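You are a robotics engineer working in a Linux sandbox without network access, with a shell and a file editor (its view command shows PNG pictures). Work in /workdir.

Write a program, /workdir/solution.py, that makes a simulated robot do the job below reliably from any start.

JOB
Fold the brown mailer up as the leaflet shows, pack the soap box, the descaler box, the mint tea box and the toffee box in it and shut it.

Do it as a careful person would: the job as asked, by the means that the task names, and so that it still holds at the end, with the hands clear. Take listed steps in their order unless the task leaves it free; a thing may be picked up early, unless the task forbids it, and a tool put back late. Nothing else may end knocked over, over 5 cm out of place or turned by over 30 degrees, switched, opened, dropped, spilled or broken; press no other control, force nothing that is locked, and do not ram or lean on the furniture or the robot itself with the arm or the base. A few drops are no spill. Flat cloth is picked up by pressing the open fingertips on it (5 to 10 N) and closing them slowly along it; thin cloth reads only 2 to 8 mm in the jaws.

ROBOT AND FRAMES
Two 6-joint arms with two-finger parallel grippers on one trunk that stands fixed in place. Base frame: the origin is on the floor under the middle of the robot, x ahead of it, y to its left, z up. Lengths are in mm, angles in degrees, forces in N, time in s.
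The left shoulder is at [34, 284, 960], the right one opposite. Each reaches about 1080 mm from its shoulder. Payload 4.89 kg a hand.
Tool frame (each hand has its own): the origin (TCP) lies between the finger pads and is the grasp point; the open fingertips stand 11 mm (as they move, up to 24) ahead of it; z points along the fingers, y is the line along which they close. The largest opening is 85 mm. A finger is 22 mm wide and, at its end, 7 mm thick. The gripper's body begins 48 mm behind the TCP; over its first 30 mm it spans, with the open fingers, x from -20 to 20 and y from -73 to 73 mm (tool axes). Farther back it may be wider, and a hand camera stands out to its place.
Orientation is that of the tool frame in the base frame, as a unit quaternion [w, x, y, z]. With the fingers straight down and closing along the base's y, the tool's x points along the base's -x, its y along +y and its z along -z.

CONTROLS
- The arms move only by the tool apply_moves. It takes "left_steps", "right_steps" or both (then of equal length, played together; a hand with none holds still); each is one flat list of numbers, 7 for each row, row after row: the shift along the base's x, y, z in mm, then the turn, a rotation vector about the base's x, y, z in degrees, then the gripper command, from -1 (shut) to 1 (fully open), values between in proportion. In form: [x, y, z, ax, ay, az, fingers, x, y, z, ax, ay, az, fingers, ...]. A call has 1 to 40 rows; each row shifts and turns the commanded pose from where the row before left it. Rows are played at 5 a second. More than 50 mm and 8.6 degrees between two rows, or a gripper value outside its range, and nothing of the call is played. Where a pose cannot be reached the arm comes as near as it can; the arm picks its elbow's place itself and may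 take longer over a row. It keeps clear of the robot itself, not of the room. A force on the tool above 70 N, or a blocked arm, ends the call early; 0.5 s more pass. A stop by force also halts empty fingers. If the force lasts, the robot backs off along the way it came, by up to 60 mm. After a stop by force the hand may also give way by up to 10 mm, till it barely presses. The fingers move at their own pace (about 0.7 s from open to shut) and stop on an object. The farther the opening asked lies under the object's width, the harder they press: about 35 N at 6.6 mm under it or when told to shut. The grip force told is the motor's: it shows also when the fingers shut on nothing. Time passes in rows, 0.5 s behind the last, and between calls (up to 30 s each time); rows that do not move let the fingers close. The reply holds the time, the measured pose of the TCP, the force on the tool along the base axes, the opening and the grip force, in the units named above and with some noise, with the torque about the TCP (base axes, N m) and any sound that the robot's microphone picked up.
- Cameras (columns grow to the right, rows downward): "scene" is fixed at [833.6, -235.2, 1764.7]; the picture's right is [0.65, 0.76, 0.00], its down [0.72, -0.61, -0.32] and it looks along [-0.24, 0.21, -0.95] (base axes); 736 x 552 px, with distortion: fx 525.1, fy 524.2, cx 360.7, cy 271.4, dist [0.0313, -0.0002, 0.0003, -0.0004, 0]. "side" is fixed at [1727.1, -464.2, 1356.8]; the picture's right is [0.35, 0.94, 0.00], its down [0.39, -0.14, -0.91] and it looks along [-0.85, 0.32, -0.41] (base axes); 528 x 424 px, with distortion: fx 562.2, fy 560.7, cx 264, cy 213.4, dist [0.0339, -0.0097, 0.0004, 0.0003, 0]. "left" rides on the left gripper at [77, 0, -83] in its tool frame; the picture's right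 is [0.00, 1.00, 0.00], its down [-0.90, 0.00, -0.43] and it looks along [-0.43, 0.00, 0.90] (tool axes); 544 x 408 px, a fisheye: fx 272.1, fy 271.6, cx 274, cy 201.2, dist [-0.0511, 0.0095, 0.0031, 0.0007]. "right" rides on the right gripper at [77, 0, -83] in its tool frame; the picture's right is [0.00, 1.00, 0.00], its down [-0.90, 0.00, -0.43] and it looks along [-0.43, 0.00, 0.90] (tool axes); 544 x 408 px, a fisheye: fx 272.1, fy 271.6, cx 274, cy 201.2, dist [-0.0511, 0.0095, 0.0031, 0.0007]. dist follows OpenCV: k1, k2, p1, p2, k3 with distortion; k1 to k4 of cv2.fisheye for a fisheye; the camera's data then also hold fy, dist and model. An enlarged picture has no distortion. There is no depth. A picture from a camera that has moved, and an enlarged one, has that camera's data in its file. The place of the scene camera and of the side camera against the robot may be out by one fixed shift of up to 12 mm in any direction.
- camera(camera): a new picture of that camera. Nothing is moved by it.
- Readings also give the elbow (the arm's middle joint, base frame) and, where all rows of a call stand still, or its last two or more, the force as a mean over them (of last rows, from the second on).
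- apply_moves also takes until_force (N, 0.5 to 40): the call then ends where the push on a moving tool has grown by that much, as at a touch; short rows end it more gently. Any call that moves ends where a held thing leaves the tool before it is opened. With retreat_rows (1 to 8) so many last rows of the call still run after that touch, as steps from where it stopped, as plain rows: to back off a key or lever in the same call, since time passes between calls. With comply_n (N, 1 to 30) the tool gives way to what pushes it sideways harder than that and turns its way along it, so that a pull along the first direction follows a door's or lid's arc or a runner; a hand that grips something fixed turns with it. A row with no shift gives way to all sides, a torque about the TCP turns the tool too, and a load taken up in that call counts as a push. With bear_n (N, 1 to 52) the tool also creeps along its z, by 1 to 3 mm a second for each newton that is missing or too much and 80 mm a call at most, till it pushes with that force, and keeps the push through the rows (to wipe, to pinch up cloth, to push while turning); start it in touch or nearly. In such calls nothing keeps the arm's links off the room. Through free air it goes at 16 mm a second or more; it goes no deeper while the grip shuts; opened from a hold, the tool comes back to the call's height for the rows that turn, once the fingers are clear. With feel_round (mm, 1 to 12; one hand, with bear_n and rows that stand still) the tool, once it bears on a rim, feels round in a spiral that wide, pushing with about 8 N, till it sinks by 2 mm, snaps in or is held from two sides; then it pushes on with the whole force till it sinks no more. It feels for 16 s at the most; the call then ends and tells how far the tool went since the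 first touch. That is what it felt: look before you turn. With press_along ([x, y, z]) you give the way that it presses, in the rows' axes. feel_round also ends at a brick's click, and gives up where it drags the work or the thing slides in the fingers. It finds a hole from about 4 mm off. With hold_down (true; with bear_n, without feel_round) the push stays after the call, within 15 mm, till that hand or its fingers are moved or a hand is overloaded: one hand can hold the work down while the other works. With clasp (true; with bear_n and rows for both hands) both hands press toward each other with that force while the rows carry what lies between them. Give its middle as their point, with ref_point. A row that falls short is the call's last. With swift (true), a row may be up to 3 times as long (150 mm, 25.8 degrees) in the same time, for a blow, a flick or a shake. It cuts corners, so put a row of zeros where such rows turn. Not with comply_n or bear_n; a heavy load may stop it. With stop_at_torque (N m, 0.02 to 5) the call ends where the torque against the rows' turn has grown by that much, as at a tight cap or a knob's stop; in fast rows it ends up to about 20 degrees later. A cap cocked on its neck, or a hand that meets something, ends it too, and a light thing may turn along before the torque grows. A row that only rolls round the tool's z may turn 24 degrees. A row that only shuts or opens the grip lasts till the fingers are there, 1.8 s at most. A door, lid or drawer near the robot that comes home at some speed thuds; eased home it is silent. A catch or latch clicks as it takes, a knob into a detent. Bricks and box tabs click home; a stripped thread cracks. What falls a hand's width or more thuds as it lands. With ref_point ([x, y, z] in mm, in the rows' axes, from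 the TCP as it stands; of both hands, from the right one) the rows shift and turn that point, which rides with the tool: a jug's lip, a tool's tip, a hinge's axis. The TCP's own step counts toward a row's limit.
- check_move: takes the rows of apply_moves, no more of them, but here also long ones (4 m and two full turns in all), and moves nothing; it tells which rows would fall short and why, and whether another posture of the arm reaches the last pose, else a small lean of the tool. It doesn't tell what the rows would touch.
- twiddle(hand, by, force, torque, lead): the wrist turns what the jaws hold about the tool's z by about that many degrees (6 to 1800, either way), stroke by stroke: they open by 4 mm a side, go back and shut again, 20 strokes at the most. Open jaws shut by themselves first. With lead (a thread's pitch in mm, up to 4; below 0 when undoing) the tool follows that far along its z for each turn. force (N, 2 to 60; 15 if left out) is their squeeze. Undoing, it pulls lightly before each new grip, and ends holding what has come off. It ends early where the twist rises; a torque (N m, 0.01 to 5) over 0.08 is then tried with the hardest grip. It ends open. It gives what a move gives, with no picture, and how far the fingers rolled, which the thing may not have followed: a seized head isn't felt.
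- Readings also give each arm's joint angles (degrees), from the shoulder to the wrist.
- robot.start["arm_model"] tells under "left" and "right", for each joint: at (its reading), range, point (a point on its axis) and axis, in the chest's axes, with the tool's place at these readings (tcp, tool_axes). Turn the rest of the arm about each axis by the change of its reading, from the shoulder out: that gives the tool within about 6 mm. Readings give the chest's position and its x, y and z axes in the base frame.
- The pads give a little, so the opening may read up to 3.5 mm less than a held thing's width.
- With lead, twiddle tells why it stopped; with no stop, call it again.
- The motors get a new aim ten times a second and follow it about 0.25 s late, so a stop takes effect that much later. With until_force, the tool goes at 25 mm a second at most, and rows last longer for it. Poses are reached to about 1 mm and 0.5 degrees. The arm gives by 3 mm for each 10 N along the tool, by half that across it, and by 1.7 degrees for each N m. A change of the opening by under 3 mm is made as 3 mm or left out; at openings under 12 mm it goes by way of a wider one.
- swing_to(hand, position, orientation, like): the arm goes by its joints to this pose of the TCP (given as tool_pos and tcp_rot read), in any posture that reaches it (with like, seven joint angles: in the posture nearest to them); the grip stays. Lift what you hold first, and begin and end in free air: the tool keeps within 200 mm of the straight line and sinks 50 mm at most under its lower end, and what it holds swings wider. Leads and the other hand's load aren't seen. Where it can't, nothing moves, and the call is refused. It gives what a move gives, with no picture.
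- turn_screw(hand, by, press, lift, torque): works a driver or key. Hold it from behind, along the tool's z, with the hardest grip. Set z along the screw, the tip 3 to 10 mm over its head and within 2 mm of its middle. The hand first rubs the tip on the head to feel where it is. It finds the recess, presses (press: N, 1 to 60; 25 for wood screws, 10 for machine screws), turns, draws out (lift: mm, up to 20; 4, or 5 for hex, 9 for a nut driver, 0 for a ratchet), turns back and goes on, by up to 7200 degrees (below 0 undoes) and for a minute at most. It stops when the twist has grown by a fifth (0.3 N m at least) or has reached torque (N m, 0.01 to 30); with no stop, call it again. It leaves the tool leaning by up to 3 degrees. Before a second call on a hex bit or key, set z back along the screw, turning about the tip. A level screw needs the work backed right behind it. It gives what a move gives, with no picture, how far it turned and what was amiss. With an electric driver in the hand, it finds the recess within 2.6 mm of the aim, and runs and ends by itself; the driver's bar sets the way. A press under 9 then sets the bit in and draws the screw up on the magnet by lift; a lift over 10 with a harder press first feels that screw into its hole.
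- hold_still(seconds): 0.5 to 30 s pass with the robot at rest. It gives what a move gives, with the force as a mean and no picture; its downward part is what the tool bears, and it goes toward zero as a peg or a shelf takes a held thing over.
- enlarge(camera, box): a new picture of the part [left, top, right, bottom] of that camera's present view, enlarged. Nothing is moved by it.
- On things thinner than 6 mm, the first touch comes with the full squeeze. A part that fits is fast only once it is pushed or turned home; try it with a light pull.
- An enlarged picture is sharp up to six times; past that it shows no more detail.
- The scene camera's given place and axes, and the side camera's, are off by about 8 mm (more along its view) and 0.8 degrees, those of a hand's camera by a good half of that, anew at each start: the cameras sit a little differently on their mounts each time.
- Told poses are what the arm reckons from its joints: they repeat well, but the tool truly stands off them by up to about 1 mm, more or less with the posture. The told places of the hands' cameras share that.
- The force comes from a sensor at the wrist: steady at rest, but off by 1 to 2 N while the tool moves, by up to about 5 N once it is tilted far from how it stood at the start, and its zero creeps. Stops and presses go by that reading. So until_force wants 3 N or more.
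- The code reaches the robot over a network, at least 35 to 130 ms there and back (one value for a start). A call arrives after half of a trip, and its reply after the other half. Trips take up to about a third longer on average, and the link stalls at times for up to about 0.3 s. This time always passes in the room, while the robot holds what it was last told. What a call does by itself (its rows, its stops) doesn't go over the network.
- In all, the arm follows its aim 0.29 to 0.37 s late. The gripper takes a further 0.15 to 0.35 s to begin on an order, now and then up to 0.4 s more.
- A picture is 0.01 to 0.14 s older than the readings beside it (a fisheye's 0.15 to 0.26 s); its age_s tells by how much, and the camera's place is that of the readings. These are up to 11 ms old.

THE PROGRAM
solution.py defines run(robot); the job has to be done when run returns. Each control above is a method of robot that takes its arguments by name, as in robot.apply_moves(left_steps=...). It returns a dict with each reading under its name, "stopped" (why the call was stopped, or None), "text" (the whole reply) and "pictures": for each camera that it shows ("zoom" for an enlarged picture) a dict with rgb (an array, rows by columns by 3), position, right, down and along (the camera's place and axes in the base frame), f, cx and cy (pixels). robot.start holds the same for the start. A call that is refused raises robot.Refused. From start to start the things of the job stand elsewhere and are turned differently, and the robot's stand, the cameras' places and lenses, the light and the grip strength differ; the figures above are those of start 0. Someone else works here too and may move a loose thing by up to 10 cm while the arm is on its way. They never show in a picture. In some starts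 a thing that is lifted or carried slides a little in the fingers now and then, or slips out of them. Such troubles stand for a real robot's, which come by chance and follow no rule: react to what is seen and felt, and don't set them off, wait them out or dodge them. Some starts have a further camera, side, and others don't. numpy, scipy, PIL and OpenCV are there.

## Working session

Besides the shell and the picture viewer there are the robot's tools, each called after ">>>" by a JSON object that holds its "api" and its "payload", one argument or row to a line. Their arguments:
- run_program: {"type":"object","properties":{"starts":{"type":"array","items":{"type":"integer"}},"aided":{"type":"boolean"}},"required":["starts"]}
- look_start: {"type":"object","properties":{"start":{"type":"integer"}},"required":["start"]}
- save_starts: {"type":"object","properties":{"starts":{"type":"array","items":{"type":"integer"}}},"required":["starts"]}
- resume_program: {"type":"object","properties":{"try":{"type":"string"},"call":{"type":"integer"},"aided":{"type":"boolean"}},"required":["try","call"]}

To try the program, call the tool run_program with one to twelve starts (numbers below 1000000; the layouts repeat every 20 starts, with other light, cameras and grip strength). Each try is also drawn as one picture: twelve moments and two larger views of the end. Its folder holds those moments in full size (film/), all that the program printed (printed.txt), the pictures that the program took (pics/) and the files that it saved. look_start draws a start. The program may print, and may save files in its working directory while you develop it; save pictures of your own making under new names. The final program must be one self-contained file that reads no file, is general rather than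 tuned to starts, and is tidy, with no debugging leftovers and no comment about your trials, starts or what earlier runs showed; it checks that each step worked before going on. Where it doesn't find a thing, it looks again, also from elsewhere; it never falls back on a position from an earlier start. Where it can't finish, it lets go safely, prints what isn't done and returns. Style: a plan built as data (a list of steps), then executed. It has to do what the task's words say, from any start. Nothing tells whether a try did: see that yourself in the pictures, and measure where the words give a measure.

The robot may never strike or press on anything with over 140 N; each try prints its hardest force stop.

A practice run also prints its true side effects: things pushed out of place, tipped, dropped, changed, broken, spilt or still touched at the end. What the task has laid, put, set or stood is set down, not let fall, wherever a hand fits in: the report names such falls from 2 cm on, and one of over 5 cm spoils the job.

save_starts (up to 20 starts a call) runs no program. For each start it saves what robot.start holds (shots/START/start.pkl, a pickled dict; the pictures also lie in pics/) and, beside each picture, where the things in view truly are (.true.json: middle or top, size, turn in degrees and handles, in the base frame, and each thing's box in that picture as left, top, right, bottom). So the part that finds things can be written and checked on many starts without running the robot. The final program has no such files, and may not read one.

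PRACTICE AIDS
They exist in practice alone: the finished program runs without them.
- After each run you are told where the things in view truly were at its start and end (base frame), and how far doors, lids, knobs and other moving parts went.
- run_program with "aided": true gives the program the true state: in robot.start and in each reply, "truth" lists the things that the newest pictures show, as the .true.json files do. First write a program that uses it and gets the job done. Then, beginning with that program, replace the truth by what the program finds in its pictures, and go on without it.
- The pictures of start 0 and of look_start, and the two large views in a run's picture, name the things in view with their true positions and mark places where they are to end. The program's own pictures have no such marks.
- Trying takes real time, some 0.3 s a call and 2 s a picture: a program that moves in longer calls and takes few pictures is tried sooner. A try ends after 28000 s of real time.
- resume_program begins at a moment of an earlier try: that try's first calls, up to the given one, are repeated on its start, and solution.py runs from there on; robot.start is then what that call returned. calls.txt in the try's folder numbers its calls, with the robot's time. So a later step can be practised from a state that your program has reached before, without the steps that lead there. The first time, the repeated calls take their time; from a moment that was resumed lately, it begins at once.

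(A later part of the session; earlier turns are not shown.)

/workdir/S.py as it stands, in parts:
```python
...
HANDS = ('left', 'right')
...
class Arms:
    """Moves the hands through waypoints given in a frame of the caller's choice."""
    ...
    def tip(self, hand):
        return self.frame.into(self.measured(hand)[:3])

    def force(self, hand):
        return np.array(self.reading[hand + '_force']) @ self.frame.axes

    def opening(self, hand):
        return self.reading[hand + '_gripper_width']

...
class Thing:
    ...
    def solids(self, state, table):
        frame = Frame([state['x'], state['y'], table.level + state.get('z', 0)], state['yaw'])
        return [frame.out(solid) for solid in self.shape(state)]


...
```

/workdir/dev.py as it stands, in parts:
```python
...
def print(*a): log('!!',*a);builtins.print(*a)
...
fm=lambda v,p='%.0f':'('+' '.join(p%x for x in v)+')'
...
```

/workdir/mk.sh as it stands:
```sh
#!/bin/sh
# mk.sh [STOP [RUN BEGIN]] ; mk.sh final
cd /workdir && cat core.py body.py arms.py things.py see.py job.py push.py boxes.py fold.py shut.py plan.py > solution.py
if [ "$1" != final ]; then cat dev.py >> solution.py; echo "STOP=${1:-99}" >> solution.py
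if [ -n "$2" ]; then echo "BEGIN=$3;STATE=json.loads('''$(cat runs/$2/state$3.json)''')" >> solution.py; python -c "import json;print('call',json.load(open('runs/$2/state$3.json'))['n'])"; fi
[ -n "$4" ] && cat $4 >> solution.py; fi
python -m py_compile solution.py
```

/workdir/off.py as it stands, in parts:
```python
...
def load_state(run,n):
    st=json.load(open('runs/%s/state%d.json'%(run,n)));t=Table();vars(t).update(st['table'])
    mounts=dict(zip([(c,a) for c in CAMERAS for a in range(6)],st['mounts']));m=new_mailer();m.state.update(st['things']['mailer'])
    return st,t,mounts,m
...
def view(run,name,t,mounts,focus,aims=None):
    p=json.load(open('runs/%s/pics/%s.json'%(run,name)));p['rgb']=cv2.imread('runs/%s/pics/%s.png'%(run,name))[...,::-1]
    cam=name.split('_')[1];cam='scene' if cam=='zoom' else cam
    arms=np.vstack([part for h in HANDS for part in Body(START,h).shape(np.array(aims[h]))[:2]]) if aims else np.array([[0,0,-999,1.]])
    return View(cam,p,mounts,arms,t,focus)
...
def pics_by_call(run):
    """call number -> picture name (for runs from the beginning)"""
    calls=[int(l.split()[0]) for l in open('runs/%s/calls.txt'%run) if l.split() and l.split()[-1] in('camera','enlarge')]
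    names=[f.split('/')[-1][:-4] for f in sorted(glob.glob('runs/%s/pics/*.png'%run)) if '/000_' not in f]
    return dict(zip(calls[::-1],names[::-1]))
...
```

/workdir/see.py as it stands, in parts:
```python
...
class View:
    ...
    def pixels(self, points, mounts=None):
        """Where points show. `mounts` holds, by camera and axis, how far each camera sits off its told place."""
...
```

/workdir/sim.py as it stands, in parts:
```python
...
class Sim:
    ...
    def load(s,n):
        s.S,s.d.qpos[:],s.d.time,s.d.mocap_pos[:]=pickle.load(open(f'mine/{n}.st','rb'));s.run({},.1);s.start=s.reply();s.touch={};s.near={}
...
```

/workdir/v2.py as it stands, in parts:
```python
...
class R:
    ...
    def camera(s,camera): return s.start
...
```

```bash
cd /workdir && cat fold.py shut.py plan.py dev.py
```

```text
# ---------------------------------------------------------------- holding the mailer

def aside(s):
    """Where the hand of side s waits and watches."""
    return to(210 * s, -30, 130, 270 + 65 * s, (10 * s, 0), 0)


def press_down(job, x, y, lean, jaws=0, force=30, cameras=CAMERAS):
    """The left hand holds the flat card down on the table at this point."""
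    over = to(x, y, 110, 180, (-lean, 0), jaws)
    job.arms.travel({'left': over}, 60)
    expected = job.mailer.place
    arms = job.locate(cameras)
    if np.abs(job.mailer.place - expected).max() > 8:
        raise Failed('the mailer has moved')
    arms.go('left', raised(over, -50), to(z=18))
    arms.feel('left', 22, 5, 5)
    arms.bear('left', force)
    job.locate(cameras)
    if np.linalg.norm(arms.tip('left') - (x, y, 3)) > 10:
        raise Failed('the left hand has missed the card')


def hold_front_wall(job, s):
    """The hand of side s pinches the front wall upright and, if need be, slides the mailer to its station."""
    arms, hand, other = job.work_at(job.mailer.place), HAND_OF[s], HAND_OF[-s]
    if job.holder != hand:
        y, jaws = (-59, 30) if job.holder else (-66, 44)
        over = to(62 * s, y, 130, 270 + 90 * s, (12 * s, 0), jaws)
        arms.travel({HAND_OF[side]: aside(side) for side in SIDE if HAND_OF[side] != job.holder})
        if not job.holder:
            job.locate()
            arms.move({other: [aside(-s)], hand: [aside(s), over]})
            job.locate()
        arms.go(hand, over, to(z=34))
        arms.go(hand, to(y=-59, jaws=20), to(jaws=0), rest=4, pace=10)
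        if not 1 < arms.opening(hand) < 8:
            raise Failed('the front wall is not in the jaws')
        release_front_wall(job)
        job.holder, job.mailer.state['front wall'] = hand, 90
        job.locate()
    if (np.abs(job.mailer.place - job.station()) > (10, 7, 3)).any():
        there = job.table.frame(job.station())
        arms.move({each: [arms.frame.pose_into(there.pose_out(arms.pose(each)))] for each in HANDS}, pace=12)
        job.mailer.place = job.station()
        job.locate()
    return arms


def release_front_wall(job):
    for s, hand in HAND_OF.items():
        if job.holder == hand:
            job.work_at(job.mailer.place).jaws(hand, 24)
            job.holder = None
            job.arms.travel({hand: aside(s)})


def check_folds(job, angles, carried=None):
    """Checks that the panels, or the one that they carry along, no longer show best where they lay unfolded."""
    job.mailer.state.update(angles)
    frame = job.locate().frame
    for panel, angle in angles.items():
        folded, flat = [np.max([plainness(job.eyes.views['scene'], frame, carried or panel, {**job.mailer.state, panel: a})
                                for a in range(middle - 12, middle + 13, 3)]) for middle in (angle, 0)]
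        if folded < 0.6 * flat:
            job.mailer.state[panel] = 0
            raise Failed('the %s has not stayed folded' % panel)


# ---------------------------------------------------------------- folding the tray
# Card springs back by nearly half, so each crease is bent far past square and held there for a while.

def behind(panel, folds, x, y, az, lean, gap=0):
    """The pose at which the shut fingertips touch a panel's outer face at the pattern's point x, y."""
    axes, shift = placing(panel, folds)
    tool = tool_axes(to(az=az, lean=lean))
    push = axes[:, 2] @ tool
    corner = np.array([11, 7, 0]) * np.tanh(5 * push)
    depth = max(11 * abs(push[0]) + 7 * abs(push[1]), 7.5 * abs(push[0]) + 13 * abs(push[1]) - 6.5 * push[2])
    point = shift + axes @ [x, y, -HALF - gap - depth + corner @ push]
    return to(*point - tool @ corner, az, lean, 0)


def fold_front_wall(job):
    """The right fingers come up under the end of the wall that juts out over the table's edge."""
    def push(a, out=48):
        lean = np.interp(a, (90, 130), (15, 0)), np.interp(a, (40, 120), (-30, -12))
        return behind('front wall', {'front wall': a}, np.interp(a, (30, 110), (80, 45)), -59 - out, 270, lean)
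    slide_to_edge(job)
    arms = job.work_at(job.mailer.place)
    arms.travel({'right': to(80, -150, 110, 270, (15, -30), 0)})
    press_down(job, -10, 22, 25)
    arms.go('right', to(80, -150, 60), to(z=-14), to(y=-122))
    arms.go('right', *[push(a, 53) for a in (10, 30, 50)], *map(push, (70, 90, 110, 125, 138, 150)), pace=10, rest=35)
    arms.go('right', *map(push, (125, 100, 75, 60)), to(z=100), pace=15)
    job.mailer.state.update({'left front ear': -9, 'right front ear': -9})
    arms.travel({hand: aside(s) for s, hand in HAND_OF.items()})
    check_folds(job, {'front wall': 82})


def under_lid(a):
    """The slanted fingers lie under the right edge of the tuck flap, with the lid raised by this angle."""
    return to(72, 70 + 186 * cos(a), 186 * sin(a) - 26, 270, (50, max(0, a - 70) / 3), 0)


def fold_back_wall(job):
    """The right fingers raise the wall by way of the lid, and then crease it from behind."""
    def push(a):
        return behind('back wall', {'back wall': a}, -30, 109, 340, (0, np.interp(a, (100, 150), (25, 10))))
    arms = hold_front_wall(job, 1)
    release_front_wall(job)
    press_down(job, -10, 22, 25)
    arms.go('right', to(170, -60, 110, 270, (20, 0)), to(130, 256, 50, lean=(50, 0)), to(z=-40))
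    arms.go('right', *map(under_lid, range(-3, 70, 6)), pace=25, rest=10)
    arms.go('right', *map(under_lid, range(63, 10, -6)), pace=25)
    job.mailer.state.update({'back wall': 26, 'lid': 0, 'tuck flap': 0})
    press_down(job, -185, 0, 15, 85, 40, ['scene', 'left'])
    arms.go('right', *map(under_lid, range(15, 125, 6)), pace=25, rest=5)
    arms.go('right', *map(under_lid, range(117, 40, -6)), pace=25)
    arms.go('right', to(y=240, z=80, lean=(30, 10)), to(-30, 220, 50, 340, (0, 18)), to(y=170, z=30, lean=(0, 25)))
    job.mailer.state.update({'back wall': 84, 'left back ear': -8, 'right back ear': -8})
    arms.go('right', to(y=115, z=42), *map(push, (90, 110, 125, 138, 147, 154)), pace=10, rest=35)
    arms.go('right', *map(push, (138, 125, 100, 75)), to(y=130), pace=15)
    arms.go('right', to(200, 130, 60, lean=(5, 10)))
    arms.travel({hand: aside(s) for s, hand in HAND_OF.items()})
    check_folds(job, {'back wall': 84}, 'tuck flap')


# How the hand stands as it folds an ear: the ear's angles, and for these the hand's roll, its lean outward, its lean
# to the back and its height.
EAR_STANCES = {'back': ((0, 30, 60, 90, 130, 165), (90, 90, 70, 40, 0, 0), (26, 25, 23, 17, 8, 10),
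                        (0, -10, -15, -16, -20, -24), (32, 28, 16, 14, 14, 14)),
               'front': ((0, 40, 90, 130), (0, 0, 0, 0), (8, 12, 14, 10), (-14, -8, -3, 3), (14, 14, 14, 14))}


def fold_ears(job, s):
    arms, hand = hold_front_wall(job, -s), HAND_OF[s]
    for wall, t in (('back', 1), ('front', -1)):
        ear, (angles, *stances) = '%s %s ear' % (SIDE[s], wall), EAR_STANCES[wall]

        def push(a, gap=0):
            roll, outward, back, height = [np.interp(a, angles, stance) for stance in stances]
            return behind(ear, {wall + ' wall': 87 - 2 * t, ear: a}, s * np.interp(a, (0, 90), (141.8, 132.8)),
                          t * (59 + height), 270 + s * roll, (s * outward, back), gap)
        first = push(-18, 8)
        arms.go(hand, to(172 * s, None, None, first[3], first[4:6]), to(y=first[1], z=60), first)
        arms.go(hand, *map(push, range(0, 141, 20)), push(155), pace=15, rest=15)
        arms.go(hand, *map(push, (140, 115, 90, 65)), pace=20)
        arms.go(hand, to(145 * s, 15 * t), to(160 * s, 10 * t, 50, lean=(8 * s, -12)))
    arms.travel({hand: aside(s)})
    check_folds(job, {'%s %s ear' % (SIDE[s], wall): 85 for wall in EAR_STANCES})


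def fold_outer_wall(job, s, tilt):
    """The fingers lift the side flap by its edge. Where it lies on the table, the holding hand tips the tray first."""
    def under(a, tip=0):
        x, z = 196.2 * cos(tip) - 98.1 + 125.7 * cos(a), 196.2 * sin(tip) + 125.7 * sin(a)
        lean = np.interp(a, (5, 65), (35, 0))
        return to(s * (x - 20 * sin(lean) + 13 * cos(lean)), -31, z - 20 * cos(lean) - 13 * sin(lean),
                  270, (s * lean, lean / 3), 0)

    def tipped(tip):
        return swung(level, np.array([-98.1 * s, 0, 0]), [0, -s * tip, 0])
    arms, hand, other = hold_front_wall(job, -s), HAND_OF[s], HAND_OF[-s]
    level, first = arms.pose(other), under(tilt - 4, tilt)
    arms.travel({hand: to(first[0] + 25 * s, first[1], 130, first[3], first[4:6], 0)})
    arms.go(other, *map(tipped, np.linspace(0, tilt, 5)), pace=12)
    arms.go(hand, to(z=first[2]), first, pace=25)
    steps = np.linspace([tilt, tilt], [45, 0], 6)
    arms.move({hand: [under(*step) for step in steps], other: [tipped(tip) for _, tip in steps]}, pace=12)
    arms.go(hand, *map(under, range(50, 91, 10)), under(94), pace=25, rest=15)
    arms.go(hand, *map(under, (80, 65, 50, 38)))
    arms.travel({hand: aside(s)})
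    check_folds(job, {SIDE[s] + ' outer wall': 46}, SIDE[s] + ' inner wall')


def roll_inner_wall(job, s):
    """The inner finger rolls the wall over while the outer one backs it; a pinch near the floor locks its tabs."""
    def pad_at(x, z, jaws, lean=0):
        return to(s * (x + jaws / 2 * cos(lean)), -3, z - jaws / 2 * sin(lean), 270, (s * lean, -5), jaws)
    job.inset = SUPPORTED if s > 0 else OVERHUNG
    arms, hand = hold_front_wall(job, -s), HAND_OF[s]
    # A nudge on the lid's wing stands the back wall upright, so that its ear lies low enough.
    arms.go(hand, to(185 * s, 0, 135, 270 + 90 * s, (15 * s, 0), 0), to(y=145), to(126 * s))
    arms.go(hand, to(y=62), to(y=100), pace=15)
    arms.go(hand, to(185 * s), to(y=0), pad_at(222, 130, 0), pad_at(222, 45, 0))
    arms.go(hand, pad_at(200, 68, 0), pad_at(174, 88, 0), pad_at(143, 100, 0), pad_at(111, 104, 0), pace=20)
    arms.go(hand, pad_at(90, 100, 20, 5), pad_at(75, 90, 40), pad_at(64, 75, 50), pad_at(58, 60, 50),
            pad_at(58, 48, 46), pad_at(65, 38, 38), pace=8)
    arms.go(hand, pad_at(68, 20, 34, -3), pad_at(72, 14, 34, -7), pace=8)
    arms.go(hand, pad_at(77, 15, 28, -6), to(), pad_at(82, 17, 22, -4), to(), pad_at(86, 19, 16, -2), to(),
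            pad_at(90, 20, 10), to(), to(s * 94.7, jaws=0), pace=2, rest=3)
    if not 5 < arms.opening(hand) < 13:
        raise Failed('the side wall is not in the jaws')
    arms.shift(hand, z=-3)
    arms.jaws(hand, 20)
    arms.go(hand, to(z=85), to(jaws=0), rest=3)
    if not 61 < arms.feel(hand, 25) < 70:
        raise Failed('the side wall does not stand')
    arms.bear(hand, 8)
    arms.bear(hand, 25)
    arms.travel({hand: aside(s)})
    panels = ['%s %s' % (SIDE[s], part) for part in ('outer wall', 'wall top', 'inner wall', 'front ear', 'back ear')]
    job.locked.update(panels, TRAY)
    job.mailer.state.update(dict.fromkeys(job.locked, 90))
    job.locate()


# ---------------------------------------------------------------- shutting

def bend_wing(job, s):
    def push(a, gap=0):
        lean, roll = np.interp(a, (90, 160), (14, 27)), np.interp(a, (0, 90, 160), (130, 80, 24))
        return behind(wing, {**TRAY, 'lid': 8 * cos(a) * (a > 5), wing: a}, s * 123, 162,
                      270 + s * roll, (s * lean * sin(a), lean * cos(a)), gap)
    arms, hand, wing = hold_front_wall(job, -s), HAND_OF[s], SIDE[s] + ' lid wing'
    first = push(0, 12)
    arms.go(hand, to(190 * s, 20, 130, first[3], (0, 8), 0), to(y=first[1] + 15), first)
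    arms.go(hand, *map(push, range(15, 151, 15)), push(162), pace=15, rest=35)
    arms.go(hand, *map(push, range(140, 69, -10)), pace=15)
    arms.go(hand, to(170 * s), aside(s))
    check_folds(job, {wing: 94})


def bend_tuck_flap(job):
    """The flap is bent less than the other panels: its spring against the front wall keeps the lid shut."""
    def grip(a, lid, jaws=0, out=8):
        axes, shift = placing('tuck flap', {**TRAY, 'lid': lid, 'tuck flap': a})
        return to(*shift + axes @ [35, 234.7 + out, 0], 360, (0, -a - lid), jaws)
    arms = hold_front_wall(job, -1)
    arms.go('right', to(z=260), grip(0, 0, 40, 80), grip(0, 0, 40), grip(0, 0), rest=3)
    if not 1 < arms.opening('right') < 8:
        raise Failed('the tuck flap is not in the jaws')
    arms.go('right', *[grip(*angles) for angles in np.linspace((0, 0), (118, -40), 15)], rest=25)
    arms.go('right', *[grip(*angles) for angles in np.linspace((118, -40), (64, -14), 7)], grip(64, -14, 24), rest=3)
    arms.go('right', grip(64, -14, 24, 80), to(z=260, lean=(0, 0)), raised(aside(1), 100))
    job.mailer.state['lid'] = -14
    check_folds(job, {'tuck flap': 65})


def on_lid(gape):
    """The hinder of the open fingers lies on the lid near its front edge, the lid being open by this angle."""
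    return to(15, 59 - 102 * cos(gape) + HALF * sin(gape) - 42.5, 62.5 + 102 * sin(gape) + HALF * cos(gape), 360, (0, 0), 85)


def astride(gape, bend, out=35, jaws=58):
    """Open fingers, one on the lid and one that far out on the tuck flap, which give them these angles."""
    fall = bend - gape
    ridge = np.array([59 - 114.7 * cos(gape), 62.5 + 114.7 * sin(gape)])
    ridge += 2.2 * np.array([sin((gape - fall) / 2), cos((gape - fall) / 2)])
    front = ridge - out * np.array([cos(fall), sin(fall)])
    back = ridge + (np.sqrt(jaws ** 2 - (out * sin(bend)) ** 2) - out * cos(bend)) * np.array([cos(gape), -sin(gape)])
    return to(15, *(front + back) / 2, 360, (0, np.degrees(np.arcsin((front[1] - back[1]) / jaws))), jaws)


def shut_lid(job):
    release_front_wall(job)
    arms = job.work_at(job.mailer.place)
    arms.travel({'left': aside(-1), 'right': raised(aside(1), 100)})
    job.locate()
    arms.travel({'left': to(-102, -62, 75, 180, (-13, -6), 0)})
    arms.go('left', to(y=-30))
    arms.feel('left', 16, 4)
    arms.bear('left', 15)
    job.locate()
    arms.travel({'right': on_lid(118)}, 255)
    arms.go('right', *map(on_lid, range(114, 33, -8)), pace=15)
    arms.go('right', astride(34, 40, 70, 85), astride(34, 45), pace=10, rest=3)
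    arms.go('right', *[astride(34, bend) for bend in range(50, 111, 5)], pace=5)
    arms.go('right', astride(30, 110, 32), astride(26, 110, 28), astride(22, 108, 23), astride(18, 103, 19), pace=3)
    arms.go('right', astride(14, 99, 14), astride(10, 96, 10), astride(6, 93, 6), astride(3, 91, 3), pace=3)
    arms.go('right', to(y=-66, z=66), pace=5)
    arms.go('right', to(z=61.5), pace=1, rest=35)
    arms.shift('right', z=20, pace=2)
    arms.travel({hand: aside(s) for s, hand in HAND_OF.items()})
    arms.go('right', to(150, 130, 130, 313, (30, 28)), to(z=70))
    job.mailer.state.update({'lid': 90, 'tuck flap': 90, 'left lid wing': 92, 'right lid wing': 92})
    job.locate(['scene', 'right'])
    if job.mailer.state['lid'] < 86 or job.mailer.state['tuck flap'] < 78:
        raise Failed('the lid has sprung open')


# ---------------------------------------------------------------- the plan

PLAN = [
    ('find the mailer and the table', find_table),
    ("feel the table's height", touch_table),
    ('calibrate the cameras', calibrate),
    ('find the leaflet and the boxes', survey),
    *[('put the %s ready' % name, park, name) for name in BOXES],
    ('fold the front wall up', fold_front_wall),
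    ('fold the back wall up', fold_back_wall),
    ('fold the left ears in', fold_ears, -1),
    ('fold the right ears in', fold_ears, 1),
    ('fold the right outer wall up', fold_outer_wall, 1, 0),
    ('fold the left outer wall up', fold_outer_wall, -1, 25),
    ('roll the left inner wall over and lock it', roll_inner_wall, -1),
    ('roll the right inner wall over and lock it', roll_inner_wall, 1),
    *[('pack the %s' % name, pack, name) for name in BOXES],
    ("bend the lid's right wing", bend_wing, 1),
    ("bend the lid's left wing", bend_wing, -1),
    ('bend the tuck flap', bend_tuck_flap),
    ('shut the lid', shut_lid),
    ('draw the hands back', Job.go_home),
]
ATTEMPTS = 4


def let_go(job):
    """Sets down what is carried, frees both hands and draws them back."""
    arms = job.work_at()
    for hand in sorted(HANDS, key=lambda hand: hand == job.holder):
        try:
            if job.carrier == hand and arms.reading[hand + '_gripper_force'] > 4:
                arms.shift(hand, z=-arms.pose(hand)[2], pace=5, until_force=3)
            if arms.opening(hand) > 1:
                arms.jaws(hand, min(arms.opening(hand) + 16, 85))
            if arms.aim[hand][2] < HOME[hand][2] - 50:
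                arms.go(hand, backed(arms.pose(hand), 50), pace=15)
            job.go_home(hand)
        except (Failed, arms.robot.Refused) as trouble:
            print('The %s hand could not be drawn back: %s' % (hand, trouble))
    job.holder = job.carrier = None


def attempt(job, title, action, *arguments):
    try:
        for thing in (job.mailer, *job.boxes.values()):
            if thing.lost:
                job.seek(thing)
        action(job, *arguments)
        return True
    except (Failed, job.arms.robot.Refused) as trouble:
        print('Trying to %s: %s' % (title, trouble))
        let_go(job)
        return False


def run(robot):
    job = Job(robot)
    for number, step in enumerate(PLAN):
        if not any(attempt(job, *step) for _ in range(ATTEMPTS)):
            print('Not done: ' + '; '.join(title for title, *_ in PLAN[number:]))
            return
    print('The mailer is folded, packed and shut.')


import builtins, traceback, json
STOP=99;STATE=None;BEGIN=0;EXTRA=None
def log(*a):
    with open('log.txt','a') as f: builtins.print(*a,file=f)
def print(*a): log('!!',*a);builtins.print(*a)
class Count:
    def __init__(s,r):
        s._r=r;s.n=0;s.T={};s.start=dict(r.start);s.Refused=r.Refused;s.see(r.start)
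        s.start.setdefault('arm_model',{'left':{'point':[[60,420,0]]},'right':{'point':[[60,-420,0]]}});s.start.setdefault('chest position',[0,0,960])
    def see(s,r):
        for t in r.get('truth') or []: s.T[t['name'].replace('brown mailer ','').replace('brown ','')]={**t,'n':s.n}
        for l in r['text'].split('\n'):
            if re.search('sound|heard|click|thud|microph',l): log('   #%d <%s>'%(s.n,l[:100]))
        if r.get('stopped') and not re.search('grown|grew|touch|changed by as much',r['stopped']): log('   #%d STOP'%s.n,r['stopped'][:110])
    def __getattr__(s,k):
        def f(**kw):
            s.n+=1;r=getattr(s._r,k)(**kw);s.see(r)
            if 'short' in r['text'] and k!='check_move': log('  SHORT',s.n,[l for l in r['text'].split('\n') if 'short' in l][0][:200])
            return r
        return f
fm=lambda v,p='%.0f':'('+' '.join(p%x for x in v)+')'
ab=lambda k:''.join(w[0] for w in k.split()) if ' ' in k else k
def overlay(name,thing,state,views,table):
    ims=[]
    for v in views:
        I=np.ascontiguousarray(v.picture['rgb'][...,::-1]).copy();I[v.clear==0]=I[v.clear==0]//2+20;so=thing.solids(state,table);b,n=v.rim(so)
        if len(b):
            p=v.pixels(b@np.vstack(so),state);o=edge_offsets(v.likeness(thing.colour),p,n,5)
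            for q,e in zip(p,o): cv2.circle(I,tuple(np.int32(q*8).tolist()),8,(0,255,0) if abs(e)<1.5 else (0,255,255) if abs(e)<3 else (0,0,255),-1,shift=3)
        k=min(544/I.shape[1],408/I.shape[0]);I=cv2.resize(I,None,fx=k,fy=k,interpolation=cv2.INTER_AREA)[:408,:544];J=np.zeros((408,544,3),np.uint8);J[:I.shape[0],:I.shape[1]]=I;ims.append(J)
    cv2.imwrite(name,np.hstack(ims))
def run(robot,run0=run):
    global fit,attempt,check_folds,PLAN,plainness
    r=Count(robot);fit0,attempt0,feel0,init0,es0,cf0=fit,attempt,Arms.feel,Job.__init__,plainness,check_folds;J=[];ES={}
    def fit(thing,guess,views,table,spreads):
        val,m,t=fit0(thing,guess,views,table,spreads);q=r.T.get(thing.name);p=np.array([{**guess,**val}[k] for k in LOOSE]);o=''
        if q: e=p-np.r_[q['centre'][:2],q['yaw']];e[2]=wrap(e[2],180);o='err'+fm(e,'%.1f')+('?' if r.n-q['n']>4 else '')+(' tilt%d'%q['tilt'] if q['tilt']>1 else '')
        if 'z' in val: o+=' z=%.1f'%val['z']+('/%.1f'%(q['centre'][2]-748.75) if q else '')
        for k in val:
            if k in PANELS and k not in J[0].locked:
                tr=r.T.get(k,{}).get('now')
                if tr is None or abs(tr-val[k])>5: o+=' %s=%d'%(ab(k),val[k])+('' if tr is None else '/%d'%tr)
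        log('   #%d'%r.n,thing.name[:6],''.join(v.camera[0] for v in views),'%d/%d'%(m,t),fm(p),o);overlay('o%03d_%s.jpg'%(r.n,thing.name[:4]),thing,{**guess,**val},views,table)
        return val,m,t
    def plainness(v,f,panel,folds): x=es0(v,f,panel,folds);ES.setdefault(panel,[]).append(x);return x
    def check_folds(*a):
        try: cf0(*a)
        finally:
            for k,c in ES.items(): log('   es',ab(k),'%.2f/%.2f'%(np.max(c[:9]),np.max(c[9:])),'true',*[r.T.get(q,{}).get('now') for q in a[1]])
            ES.clear()
    def feel(s,hand,*a,**k): z=feel0(s,hand,*a,**k);log('   #%d feel %s %.1f open %.1f'%(r.n,hand[0],z,s.opening(hand)));return z
    def init(j,rb):
        init0(j,rb);J.append(j)
        if STATE:
            S=STATE;r.n=S['n'];vars(j.table).update(S['table']);j.eyes.mounts.update(zip(j.eyes.mounts,S['mounts']));j.holder,j.inset,j.locked=S['holder'],S['inset'],set(S['locked'])
            for th in(j.mailer,j.leaflet,*j.boxes.values()): th.state.update(S['things'][th.name])
            for h in HANDS: j.arms.aim[h]=np.array(S['aim'][h])
            c=j.table.frame(j.leaflet.place).out(LEAFLET);j.arms.obstacles=np.vstack([balls(*e,3,22) for e in np.linspace(c[:2],c[2:],17)]);j.eyes.look(['scene'])
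    def attempt(j,title,*a):
        i=[p[0] for p in FULL].index(title) if title!='extra' else 99;log('%d %s  #%d t%.0f'%(i,title,r.n,j.arms.reading['clock']));ok=attempt0(j,title,*a)
        if ok: json.dump({'n':r.n,'table':vars(j.table),'mounts':list(j.eyes.mounts.values()),'holder':j.holder,'inset':j.inset,'locked':list(j.locked),'aim':{h:list(j.arms.aim[h]) for h in HANDS},'things':{t.name:t.state for t in(j.mailer,j.leaflet,*j.boxes.values())}},open('state%d.json'%(i+1),'w'),default=float)
        return ok
    Arms.feel,Job.__init__=feel,init;FULL=PLAN;PLAN=PLAN[BEGIN:STOP]+([('extra',EXTRA)] if EXTRA else [])
    try: run0(r)
    except Exception: log(traceback.format_exc());raise
    log('END #%d t%.0f'%(r.n,J[0].arms.reading['clock']))
```

```bash
cd /workdir; ls -d runs/* | tail -15; cat ed.py; cat fk.sh; cat c1.py; cat off.py
```

```text
runs/029_start8
runs/029_start9
runs/030_start0
runs/030_start13
runs/031_start21
runs/031_start22
runs/031_start24
runs/031_start26
runs/031_start27
runs/031_start30
runs/031_start31
runs/031_start32
runs/031_start37
runs/031_start38
runs/033_start24
def sub(f,a,b,n=1):
    s=open(f).read();assert s.count(a)==n,(f,a,s.count(a));open(f,'w').write(s.replace(a,b))
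def between(f,a,b,new):
    s=open(f).read();i=s.index(a);j=s.index(b,i) if b else len(s);open(f,'w').write(s[:i]+new+s[j:])
#!/bin/sh
cd /workdir; python fake.py ${1:-4} ${2:-25} 'range(10)' > /tmp/f1 2>&1 & python fake.py ${1:-4} ${2:-25} 'range(10,20)' > /tmp/f2 2>&1; wait; cat /tmp/f1 /tmp/f2 | sed 's/push([^)]*)[^ ]* /P/g; s/so:r12 de:r12 mi:r12 to:r12//' | cut -c1-200
from off import *
import os
np.set_printoptions(precision=2,suppress=True)
def looks(runs):
    """(run, thing, views, table, mounts) for each logged fit of a box by a hand camera, at its true place"""
    for R in runs:
        if not os.path.exists('runs/%s/state4.json'%R): continue
        st,t,mo,m=load_state(R,4);P=pics_by_call(R);done=set()
        for l in open('runs/%s/log.txt'%R):
            g=re.match(r' +#(\d+) (soap b|descal|mint t|toffee) ([rls]) (\d+)/(\d+) \((.*?)\) err\((.*?)\)( z=.*/(.*))?$',l.rstrip())
            if not g or (g[1],g[2]) in done or int(g[5])<30: continue
            done.add((g[1],g[2]));b=new_box([k for k in BOXES if k.startswith(g[2])][0]);p,e=[np.array(g[i].split(),float) for i in(6,7)]
            b.place=p-e*(np.abs(e).max()>8);b.state['z']=round(float(g[9] or 0)/3)*3
            yield R,int(g[1]),b,view(R,P[int(g[1])],t,mo,b.place[:2]),t,mo
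if __name__=='__main__':
    D={k:[] for k in BOXES}
    for R,c,b,v,t,mo in looks([d[5:] for d in sorted(glob.glob('runs/0[23][019]_*')) if d>'runs/029']):
        val,mt,tot=fit(b,{**mo,**b.state},[v],t,LOOSE);b.state.update(val);so=b.solids(b.state,t);bl,n=v.rim(so)
        if not len(bl): continue
        T=lookup(v.tones,(v.pixels(bl@so[0])-2.5*n)[None])[0];z=T[:,0]+1j*T[:,1];q=z/complex(*b.colour)
        D[b.name].append((mt/tot,R[4:],c,v.camera[0],np.percentile(q.real,[10,50]),np.percentile(np.degrees(np.angle(q)),[10,90]).round(),np.percentile(T[:,2]/v.headroom,[90])))
    for k,L in D.items():
        print(k,len(L))
        for x in sorted(L,key=lambda x:x[0])[:5]: print('  %.2f'%x[0],*x[1:])
"""offline helpers: views from a run folder"""
import json,glob,numpy as np,cv2,re
import S
from S import *
def load_state(run,n):
    st=json.load(open('runs/%s/state%d.json'%(run,n)));t=Table();vars(t).update(st['table'])
    mounts=dict(zip([(c,a) for c in CAMERAS for a in range(6)],st['mounts']));m=new_mailer();m.state.update(st['things']['mailer'])
    return st,t,mounts,m
START={'arm_model':{'left':{'point':[[60,420,0]]},'right':{'point':[[60,-420,0]]}},'chest position':[0,0,960]}
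def view(run,name,t,mounts,focus,aims=None):
    p=json.load(open('runs/%s/pics/%s.json'%(run,name)));p['rgb']=cv2.imread('runs/%s/pics/%s.png'%(run,name))[...,::-1]
    cam=name.split('_')[1];cam='scene' if cam=='zoom' else cam
    arms=np.vstack([part for h in HANDS for part in Body(START,h).shape(np.array(aims[h]))[:2]]) if aims else np.array([[0,0,-999,1.]])
    return View(cam,p,mounts,arms,t,focus)
def wire(v,m,t,state=None,k=2):
    I=cv2.resize(np.ascontiguousarray(v.picture['rgb'][...,::-1]),None,fx=k,fy=k,interpolation=cv2.INTER_CUBIC)
    for so in m.solids(state or m.state,t):
        n=len(so)//2;c=(so[:n]+so[n:])/2
        pts=np.vstack([np.linspace(c[i-1],c[i],12) for i in range(n)]);p=(v.pixels(pts)+.5)*k-.5
        cv2.polylines(I,[np.int32(p*8)],True,(0,255,0),1,cv2.LINE_AA,shift=3)
    return I
def pics_by_call(run):
    """call number -> picture name (for runs from the beginning)"""
    calls=[int(l.split()[0]) for l in open('runs/%s/calls.txt'%run) if l.split() and l.split()[-1] in('camera','enlarge')]
    names=[f.split('/')[-1][:-4] for f in sorted(glob.glob('runs/%s/pics/*.png'%run)) if '/000_' not in f]
    return dict(zip(calls[::-1],names[::-1]))
def side_by_side(ims,h=600): cv2.imwrite('mine/m.png',np.hstack([cv2.resize(I,(I.shape[1]*h//I.shape[0],h),interpolation=cv2.INTER_AREA) for I in ims]))
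```

```bash
cd /workdir && sed -n '/^20 /,$p' runs/031_start30/log.txt | cut -c1-200 | head -70; sed -n 468,515p runs/031_start30/calls.txt | cut -c1-160
```

```text
20 bend the lid's right wing  #410 t744
   #415 mailer slr 364/379 (597 -137 -90) err(-1.5 -0.8 0.4) tf=9/0
   #420 mailer slr 428/471 (595 -137 -90) err(-2.6 -0.6 0.5) tf=8/0
   #426 mailer slr 330/367 (594 -137 -89) err(-2.3 -1.1 -0.2) tf=7/0
   #435 mailer slr 311/365 (594 -137 -89) err(-2.5 -1.4 -0.4) tf=12/0
   es rlw 0.98/0.76 true 92.9
21 bend the lid's left wing  #435 t784
   #444 mailer slr 357/405 (593 -138 -89) err(-1.4 -1.6 -0.4) tf=12/0
   #453 mailer slr 359/365 (592 -138 -89) err(-1.5 -1.6 -0.5) tf=10/0 rlw=99/92
   es llw 1.00/0.04 true 94.4
22 bend the tuck flap  #453 t820
   #462 mailer slr 299/343 (590 -137 -89) err(-3.4 -1.3 -0.3) tf=9/0 rlw=98/92
   #470 mailer slr 457/497 (590 -137 -89) err(-3.0 -1.4 -0.3) rlw=98/92
   es tf 0.99/0.11 true 65.0
23 shut the lid  #470 t853
   #477 mailer slr 489/497 (591 -137 -90) err(-1.7 -1.3 -0.5) rlw=98/92
   #480 feel l 63.3 open 0.0
   #485 mailer slr 483/535 (590 -137 -89) err(-2.8 -1.4 -0.3) rlw=98/92
   #492 STOP stopped in row 4 (right hand): the held thing left the tool; the commanded pose is now the measured one
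   #493 STOP stopped in row 1 (right hand): the held thing left the tool; the commanded pose is now the measured one
   #494 STOP stopped in row 1 (right hand): the held thing left the tool; the commanded pose is now the measured one
   #495 STOP stopped in row 1 (right hand): the held thing left the tool; the commanded pose is now the measured one
   #497 STOP stopped in row 3 (right hand): the held thing left the tool; the commanded pose is now the measured one
   #498 STOP stopped in row 1 (right hand): the held thing left the tool; the commanded pose is now the measured one
   #499 STOP stopped in row 1 (right hand): the held thing left the tool; the commanded pose is now the measured one
   #500 STOP stopped in row 1 (right hand): the held thing left the tool; the commanded pose is now the measured one
   #502 STOP stopped in row 1 (right hand): the held thing left the tool; the commanded pose is now the measured one
   #503 STOP stopped in row 1 (right hand): the held thing left the tool; the commanded pose is now the measured one
   #507 STOP stopped in row 3 (right hand): the held thing left the tool; the commanded pose is now the measured one
   #509 <heard: thud, thud>
   #513 mailer sr 0/664 (590 -137 -89) err(-56.8 223.6 69.7) tilt122 lid=90/43 tf=90/70
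   #513 mailer sr 44/537 (553 144 178) err(-94.4 505.2 -23.3) tilt122 lid=82/43 tf=90/70
   #513 mailer sr 181/537 (439 424 -48) err(-207.5 784.6 -68.8) tilt122 lid=95/43 tf=88/70
!! Trying to shut the lid: the mailer is not to be seen as expected
23 shut the lid  #517 t939
   #519 mailer s 0/323 (590 -137 -89) err(-56.8 223.6 69.7) tilt122 lid=90/43 tf=90/70
   #519 mailer s 103/466 (663 347 95) err(15.6 707.6 73.8) tilt122 lid=84/43 tf=87/70
   #522 mailer r 0/209 (590 -137 -89) err(-56.8 223.6 69.7) tilt122 lid=90/43 tf=90/70
   #522 mailer r 89/208 (748 280 -24) err(101.0 641.3 -45.4) tilt122 lid=90/43 tf=90/70
   #525 mailer r 0/263 (590 -137 -89) err(-56.8 223.6 69.7) tilt122 lid=90/43 tf=90/70
   #525 mailer r 126/414 (724 310 -5) err(77.3 671.1 -25.9) tilt122 lid=90/43 tf=90/70
   #528 mailer r 0/131 (590 -137 -89) err(-56.8 223.6 69.7) tilt122 lid=90/43 tf=90/70
   #528 mailer r 97/342 (715 315 1) err(67.6 675.5 -20.3) tilt122 lid=89/43 tf=90/70
   #531 mailer r 0/202 (590 -137 -89) err(-56.8 223.6 69.7) tilt122 lid=90/43 tf=90/70
   #531 mailer r 0/25 (656 264 -125) err(9.0 625.0 34.0) tilt122 lid=90/43 tf=90/70
   #534 mailer r 0/271 (590 -137 -89) err(-56.8 223.6 69.7) tilt122 lid=90/43 tf=90/70
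   #534 mailer r 83/369 (677 348 91) err(29.7 708.7 70.5) tilt122 lid=90/43 tf=90/70
!! Trying to shut the lid: there is no room for the arms
23 shut the lid  #537 t971
   #539 mailer s 0/323 (590 -137 -89) err(-56.8 223.6 69.7) tilt122 lid=90/43 tf=90/70
   #539 mailer s 102/474 (662 346 95) err(15.4 707.5 74.0) tilt122 lid=83/43 tf=89/70
   #542 mailer r 0/206 (590 -137 -89) err(-56.8 223.6 69.7) tilt122 lid=90/43 tf=90/70
   #542 mailer r 89/202 (748 279 -24) err(100.9 640.4 -45.3) tilt122 lid=90/43 tf=90/70
   #545 mailer r 0/255 (590 -137 -89) err(-56.8 223.6 69.7) tilt122 lid=90/43 tf=90/70
   #545 mailer r 125/416 (724 310 -5) err(77.3 670.8 -25.7) tilt122 lid=90/43 tf=90/70
   #548 mailer r 0/130 (590 -137 -89) err(-56.8 223.6 69.7) tilt122 lid=90/43 tf=90/70
   #548 mailer r 97/337 (715 315 1) err(67.9 675.8 -20.2) tilt122 lid=89/43 tf=90/70
   #551 mailer r 0/202 (590 -137 -89) err(-56.8 223.6 69.7) tilt122 lid=90/43 tf=90/70
   #551 mailer r 0/26 (656 264 -125) err(9.0 625.0 34.0) tilt122 lid=90/43 tf=90/70
   #554 mailer r 0/259 (590 -137 -89) err(-56.8 223.6 69.7) tilt122 lid=90/43 tf=90/70
   #554 mailer r 85/411 (672 347 -89) err(25.3 708.4 69.6) tilt122 lid=90/43 tf=90/70
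!! Trying to shut the lid: there is no room for the arms
23 shut the lid  #557 t1004
   #559 mailer s 0/323 (590 -137 -89) err(-56.8 223.6 69.7) tilt122 lid=90/43 tf=90/70
   #559 mailer s 105/485 (663 346 95) err(15.8 707.4 73.6) tilt122 lid=84/43 tf=86/70
   #562 mailer r 0/212 (590 -137 -89) err(-56.8 223.6 69.7) tilt122 lid=90/43 tf=90/70
   #562 mailer r 89/205 (748 281 -24) err(100.9 641.7 -45.3) tilt122 lid=90/43 tf=90/70
   #565 mailer r 0/260 (590 -137 -89) err(-56.8 223.6 69.7) tilt122 lid=90/43 tf=90/70
   #565 mailer r 128/414 (724 310 -5) err(77.4 671.4 -25.8) tilt122 lid=90/43 tf=90/70
   #568 mailer r 0/126 (590 -137 -89) err(-56.8 223.6 69.7) tilt122 lid=90/43 tf=90/70
468 853.5 s enlarge
469 853.6 s camera
470 853.6 s camera
471 855.4 s apply_moves
472 858.2 s apply_moves
473 860.0 s apply_moves
474 861.0 s hold_still
475 861.1 s enlarge
476 861.2 s camera
477 861.3 s camera
478 864.2 s apply_moves
479 865.2 s apply_moves
480 867.1 s apply_moves
481 869.1 s apply_moves
482 870.1 s hold_still
483 870.2 s enlarge
484 870.3 s camera
485 870.4 s camera
486 873.8 s apply_moves
487 876.7 s apply_moves
488 878.9 s apply_moves
489 882.2 s apply_moves
490 884.6 s apply_moves
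491 887.0 s apply_moves
492 889.0 s apply_moves
493 890.4 s apply_moves
494 891.9 s apply_moves
495 893.5 s apply_moves
496 894.4 s apply_moves
497 896.0 s apply_moves
498 897.5 s apply_moves
499 899.1 s apply_moves
500 900.8 s apply_moves
501 901.8 s apply_moves
502 903.2 s apply_moves
503 904.8 s apply_moves
504 905.7 s apply_moves
505 914.4 s apply_moves
506 917.2 s apply_moves
507 918.6 s apply_moves
508 919.6 s apply_moves
509 921.7 s apply_moves
510 924.1 s apply_moves
511 925.1 s hold_still
512 925.2 s enlarge
513 925.3 s camera
514 928.4 s apply_moves
515 933.0 s apply_moves
```

```bash
cd /workdir && cat > x_trace.py <<'EOF'
_call0=Arms.call
def _call(s,control,**kw):
    r=_call0(s,control,**kw)
    if control=='apply_moves':
        rb=s.robot;n=rb.n
        for cam in TRACE_CAMS:
            if cam=='zoom': rb.enlarge(camera='scene',box=TRACE_BOX)
            elif cam=='side':
                try: rb.enlarge(camera='side',box=TRACE_SIDE)
                except Exception: pass
            else: rb.camera(camera=cam)
        T=rb.T;o=''
        for h in HANDS:
            if h+'_steps' in kw: o+=' %s tip%s F%s w%.1f g%.0f'%(h[0],fm(s.tip(h),'%.1f'),fm(s.force(h)),s.opening(h),r[h+'_gripper_force'])
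        log('   T#%d'%n,o,TRACE_TXT(T))
    return r
Arms.call=_call
EOF
cat > x1.py <<'EOF'
TRACE_CAMS=['zoom','left'];TRACE_BOX=[250,120,450,290]
TRACE_TXT=lambda T:'lid %s tf %s fw %s bw %s w %s %s m%s'%(*[T.get(k,{}).get('now') for k in('lid','tuck flap','front wall','back wall','left lid wing','right lid wing')],fm(T['mailer']['centre']))
EOF
cat x_trace.py >> x1.py
ls runs/031_start30/pics | tail -60 | head -5; python - <<'EOF'
import json,glob
from off import pics_by_call
P=pics_by_call('031_start30');print(P[483]);print(json.load(open('runs/031_start30/pics/%s.json'%P[483])))
import numpy as np
from off import *
st,t,mo,m=load_state('031_start30',23)
v=view('031_start30','000_scene',t,mo,(600,0));px=v.pixels(np.vstack(m.solids(m.state,t)));print(px.min(0),px.max(0))
EOF
ls runs/031_start30/pics | head -8
```

```text
512_right.json
512_right.png
519_zoom.json
519_zoom.png
520_left.json
534_zoom
{'position': [625.2, -191.4, 1756.4], 'right': [0.919, -0.3942, 0.0], 'down': [-0.3879, -0.9043, -0.1782], 'along': [0.0703, 0.1638, -0.984], 'f': 1269.7, 'cx': 420.5, 'cy': 97.6, 'age_s': 0.069}
[262.80797568 274.50409279] [407.72637042 442.50581956]
000_left.json
000_left.png
000_right.json
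000_right.png
000_scene.json
000_scene.png
000_side.json
000_side.png
```

```bash
cd /workdir && python - <<'EOF'
from off import *
st,t,mo,m=load_state('031_start30',23)
p=json.load(open('runs/031_start30/pics/000_side.json'));print(p)
A=np.array([p[k] for k in('right','down','along')]);q=(np.vstack(m.solids(m.state,t))-p['position'])@A.T;px=q[:,:2]/q[:,2:]*p['f']+(p['cx'],p['cy']);print(px.min(0),px.max(0))
EOF
```

```text
{'position': [1323.1, -508.5, 1062.2], 'right': [0.617, 0.7869, 0.0], 'down': [0.175, -0.1373, -0.9749], 'along': [-0.7672, 0.6016, -0.2224], 'f': 464.7, 'cx': 264.0, 'cy': 213.4, 'fy': 463.5, 'dist': [0.0339, -0.0097, 0.0004, 0.0003, 0], 'model': 'radial', 'age_s': 0.071}
[109.3618073  173.95144164] [242.88842156 311.68725975]
```

```bash
cd /workdir && cat > x1.py <<'EOF'
TRACE_CAMS=['side','left'];TRACE_BOX=[250,260,420,450];TRACE_SIDE=[90,180,260,320]
TRACE_TXT=lambda T:'lid %s tf %s fw %s bw %s w %s %s m%s'%(*[T.get(k,{}).get('now') for k in('lid','tuck flap','front wall','back wall','left lid wing','right lid wing')],fm(T['mailer']['centre']))
ATTEMPTS=1
EOF
cat x_trace.py >> x1.py; ./mk.sh 24 031_start30 23 x1.py
```

```text
call 470
```

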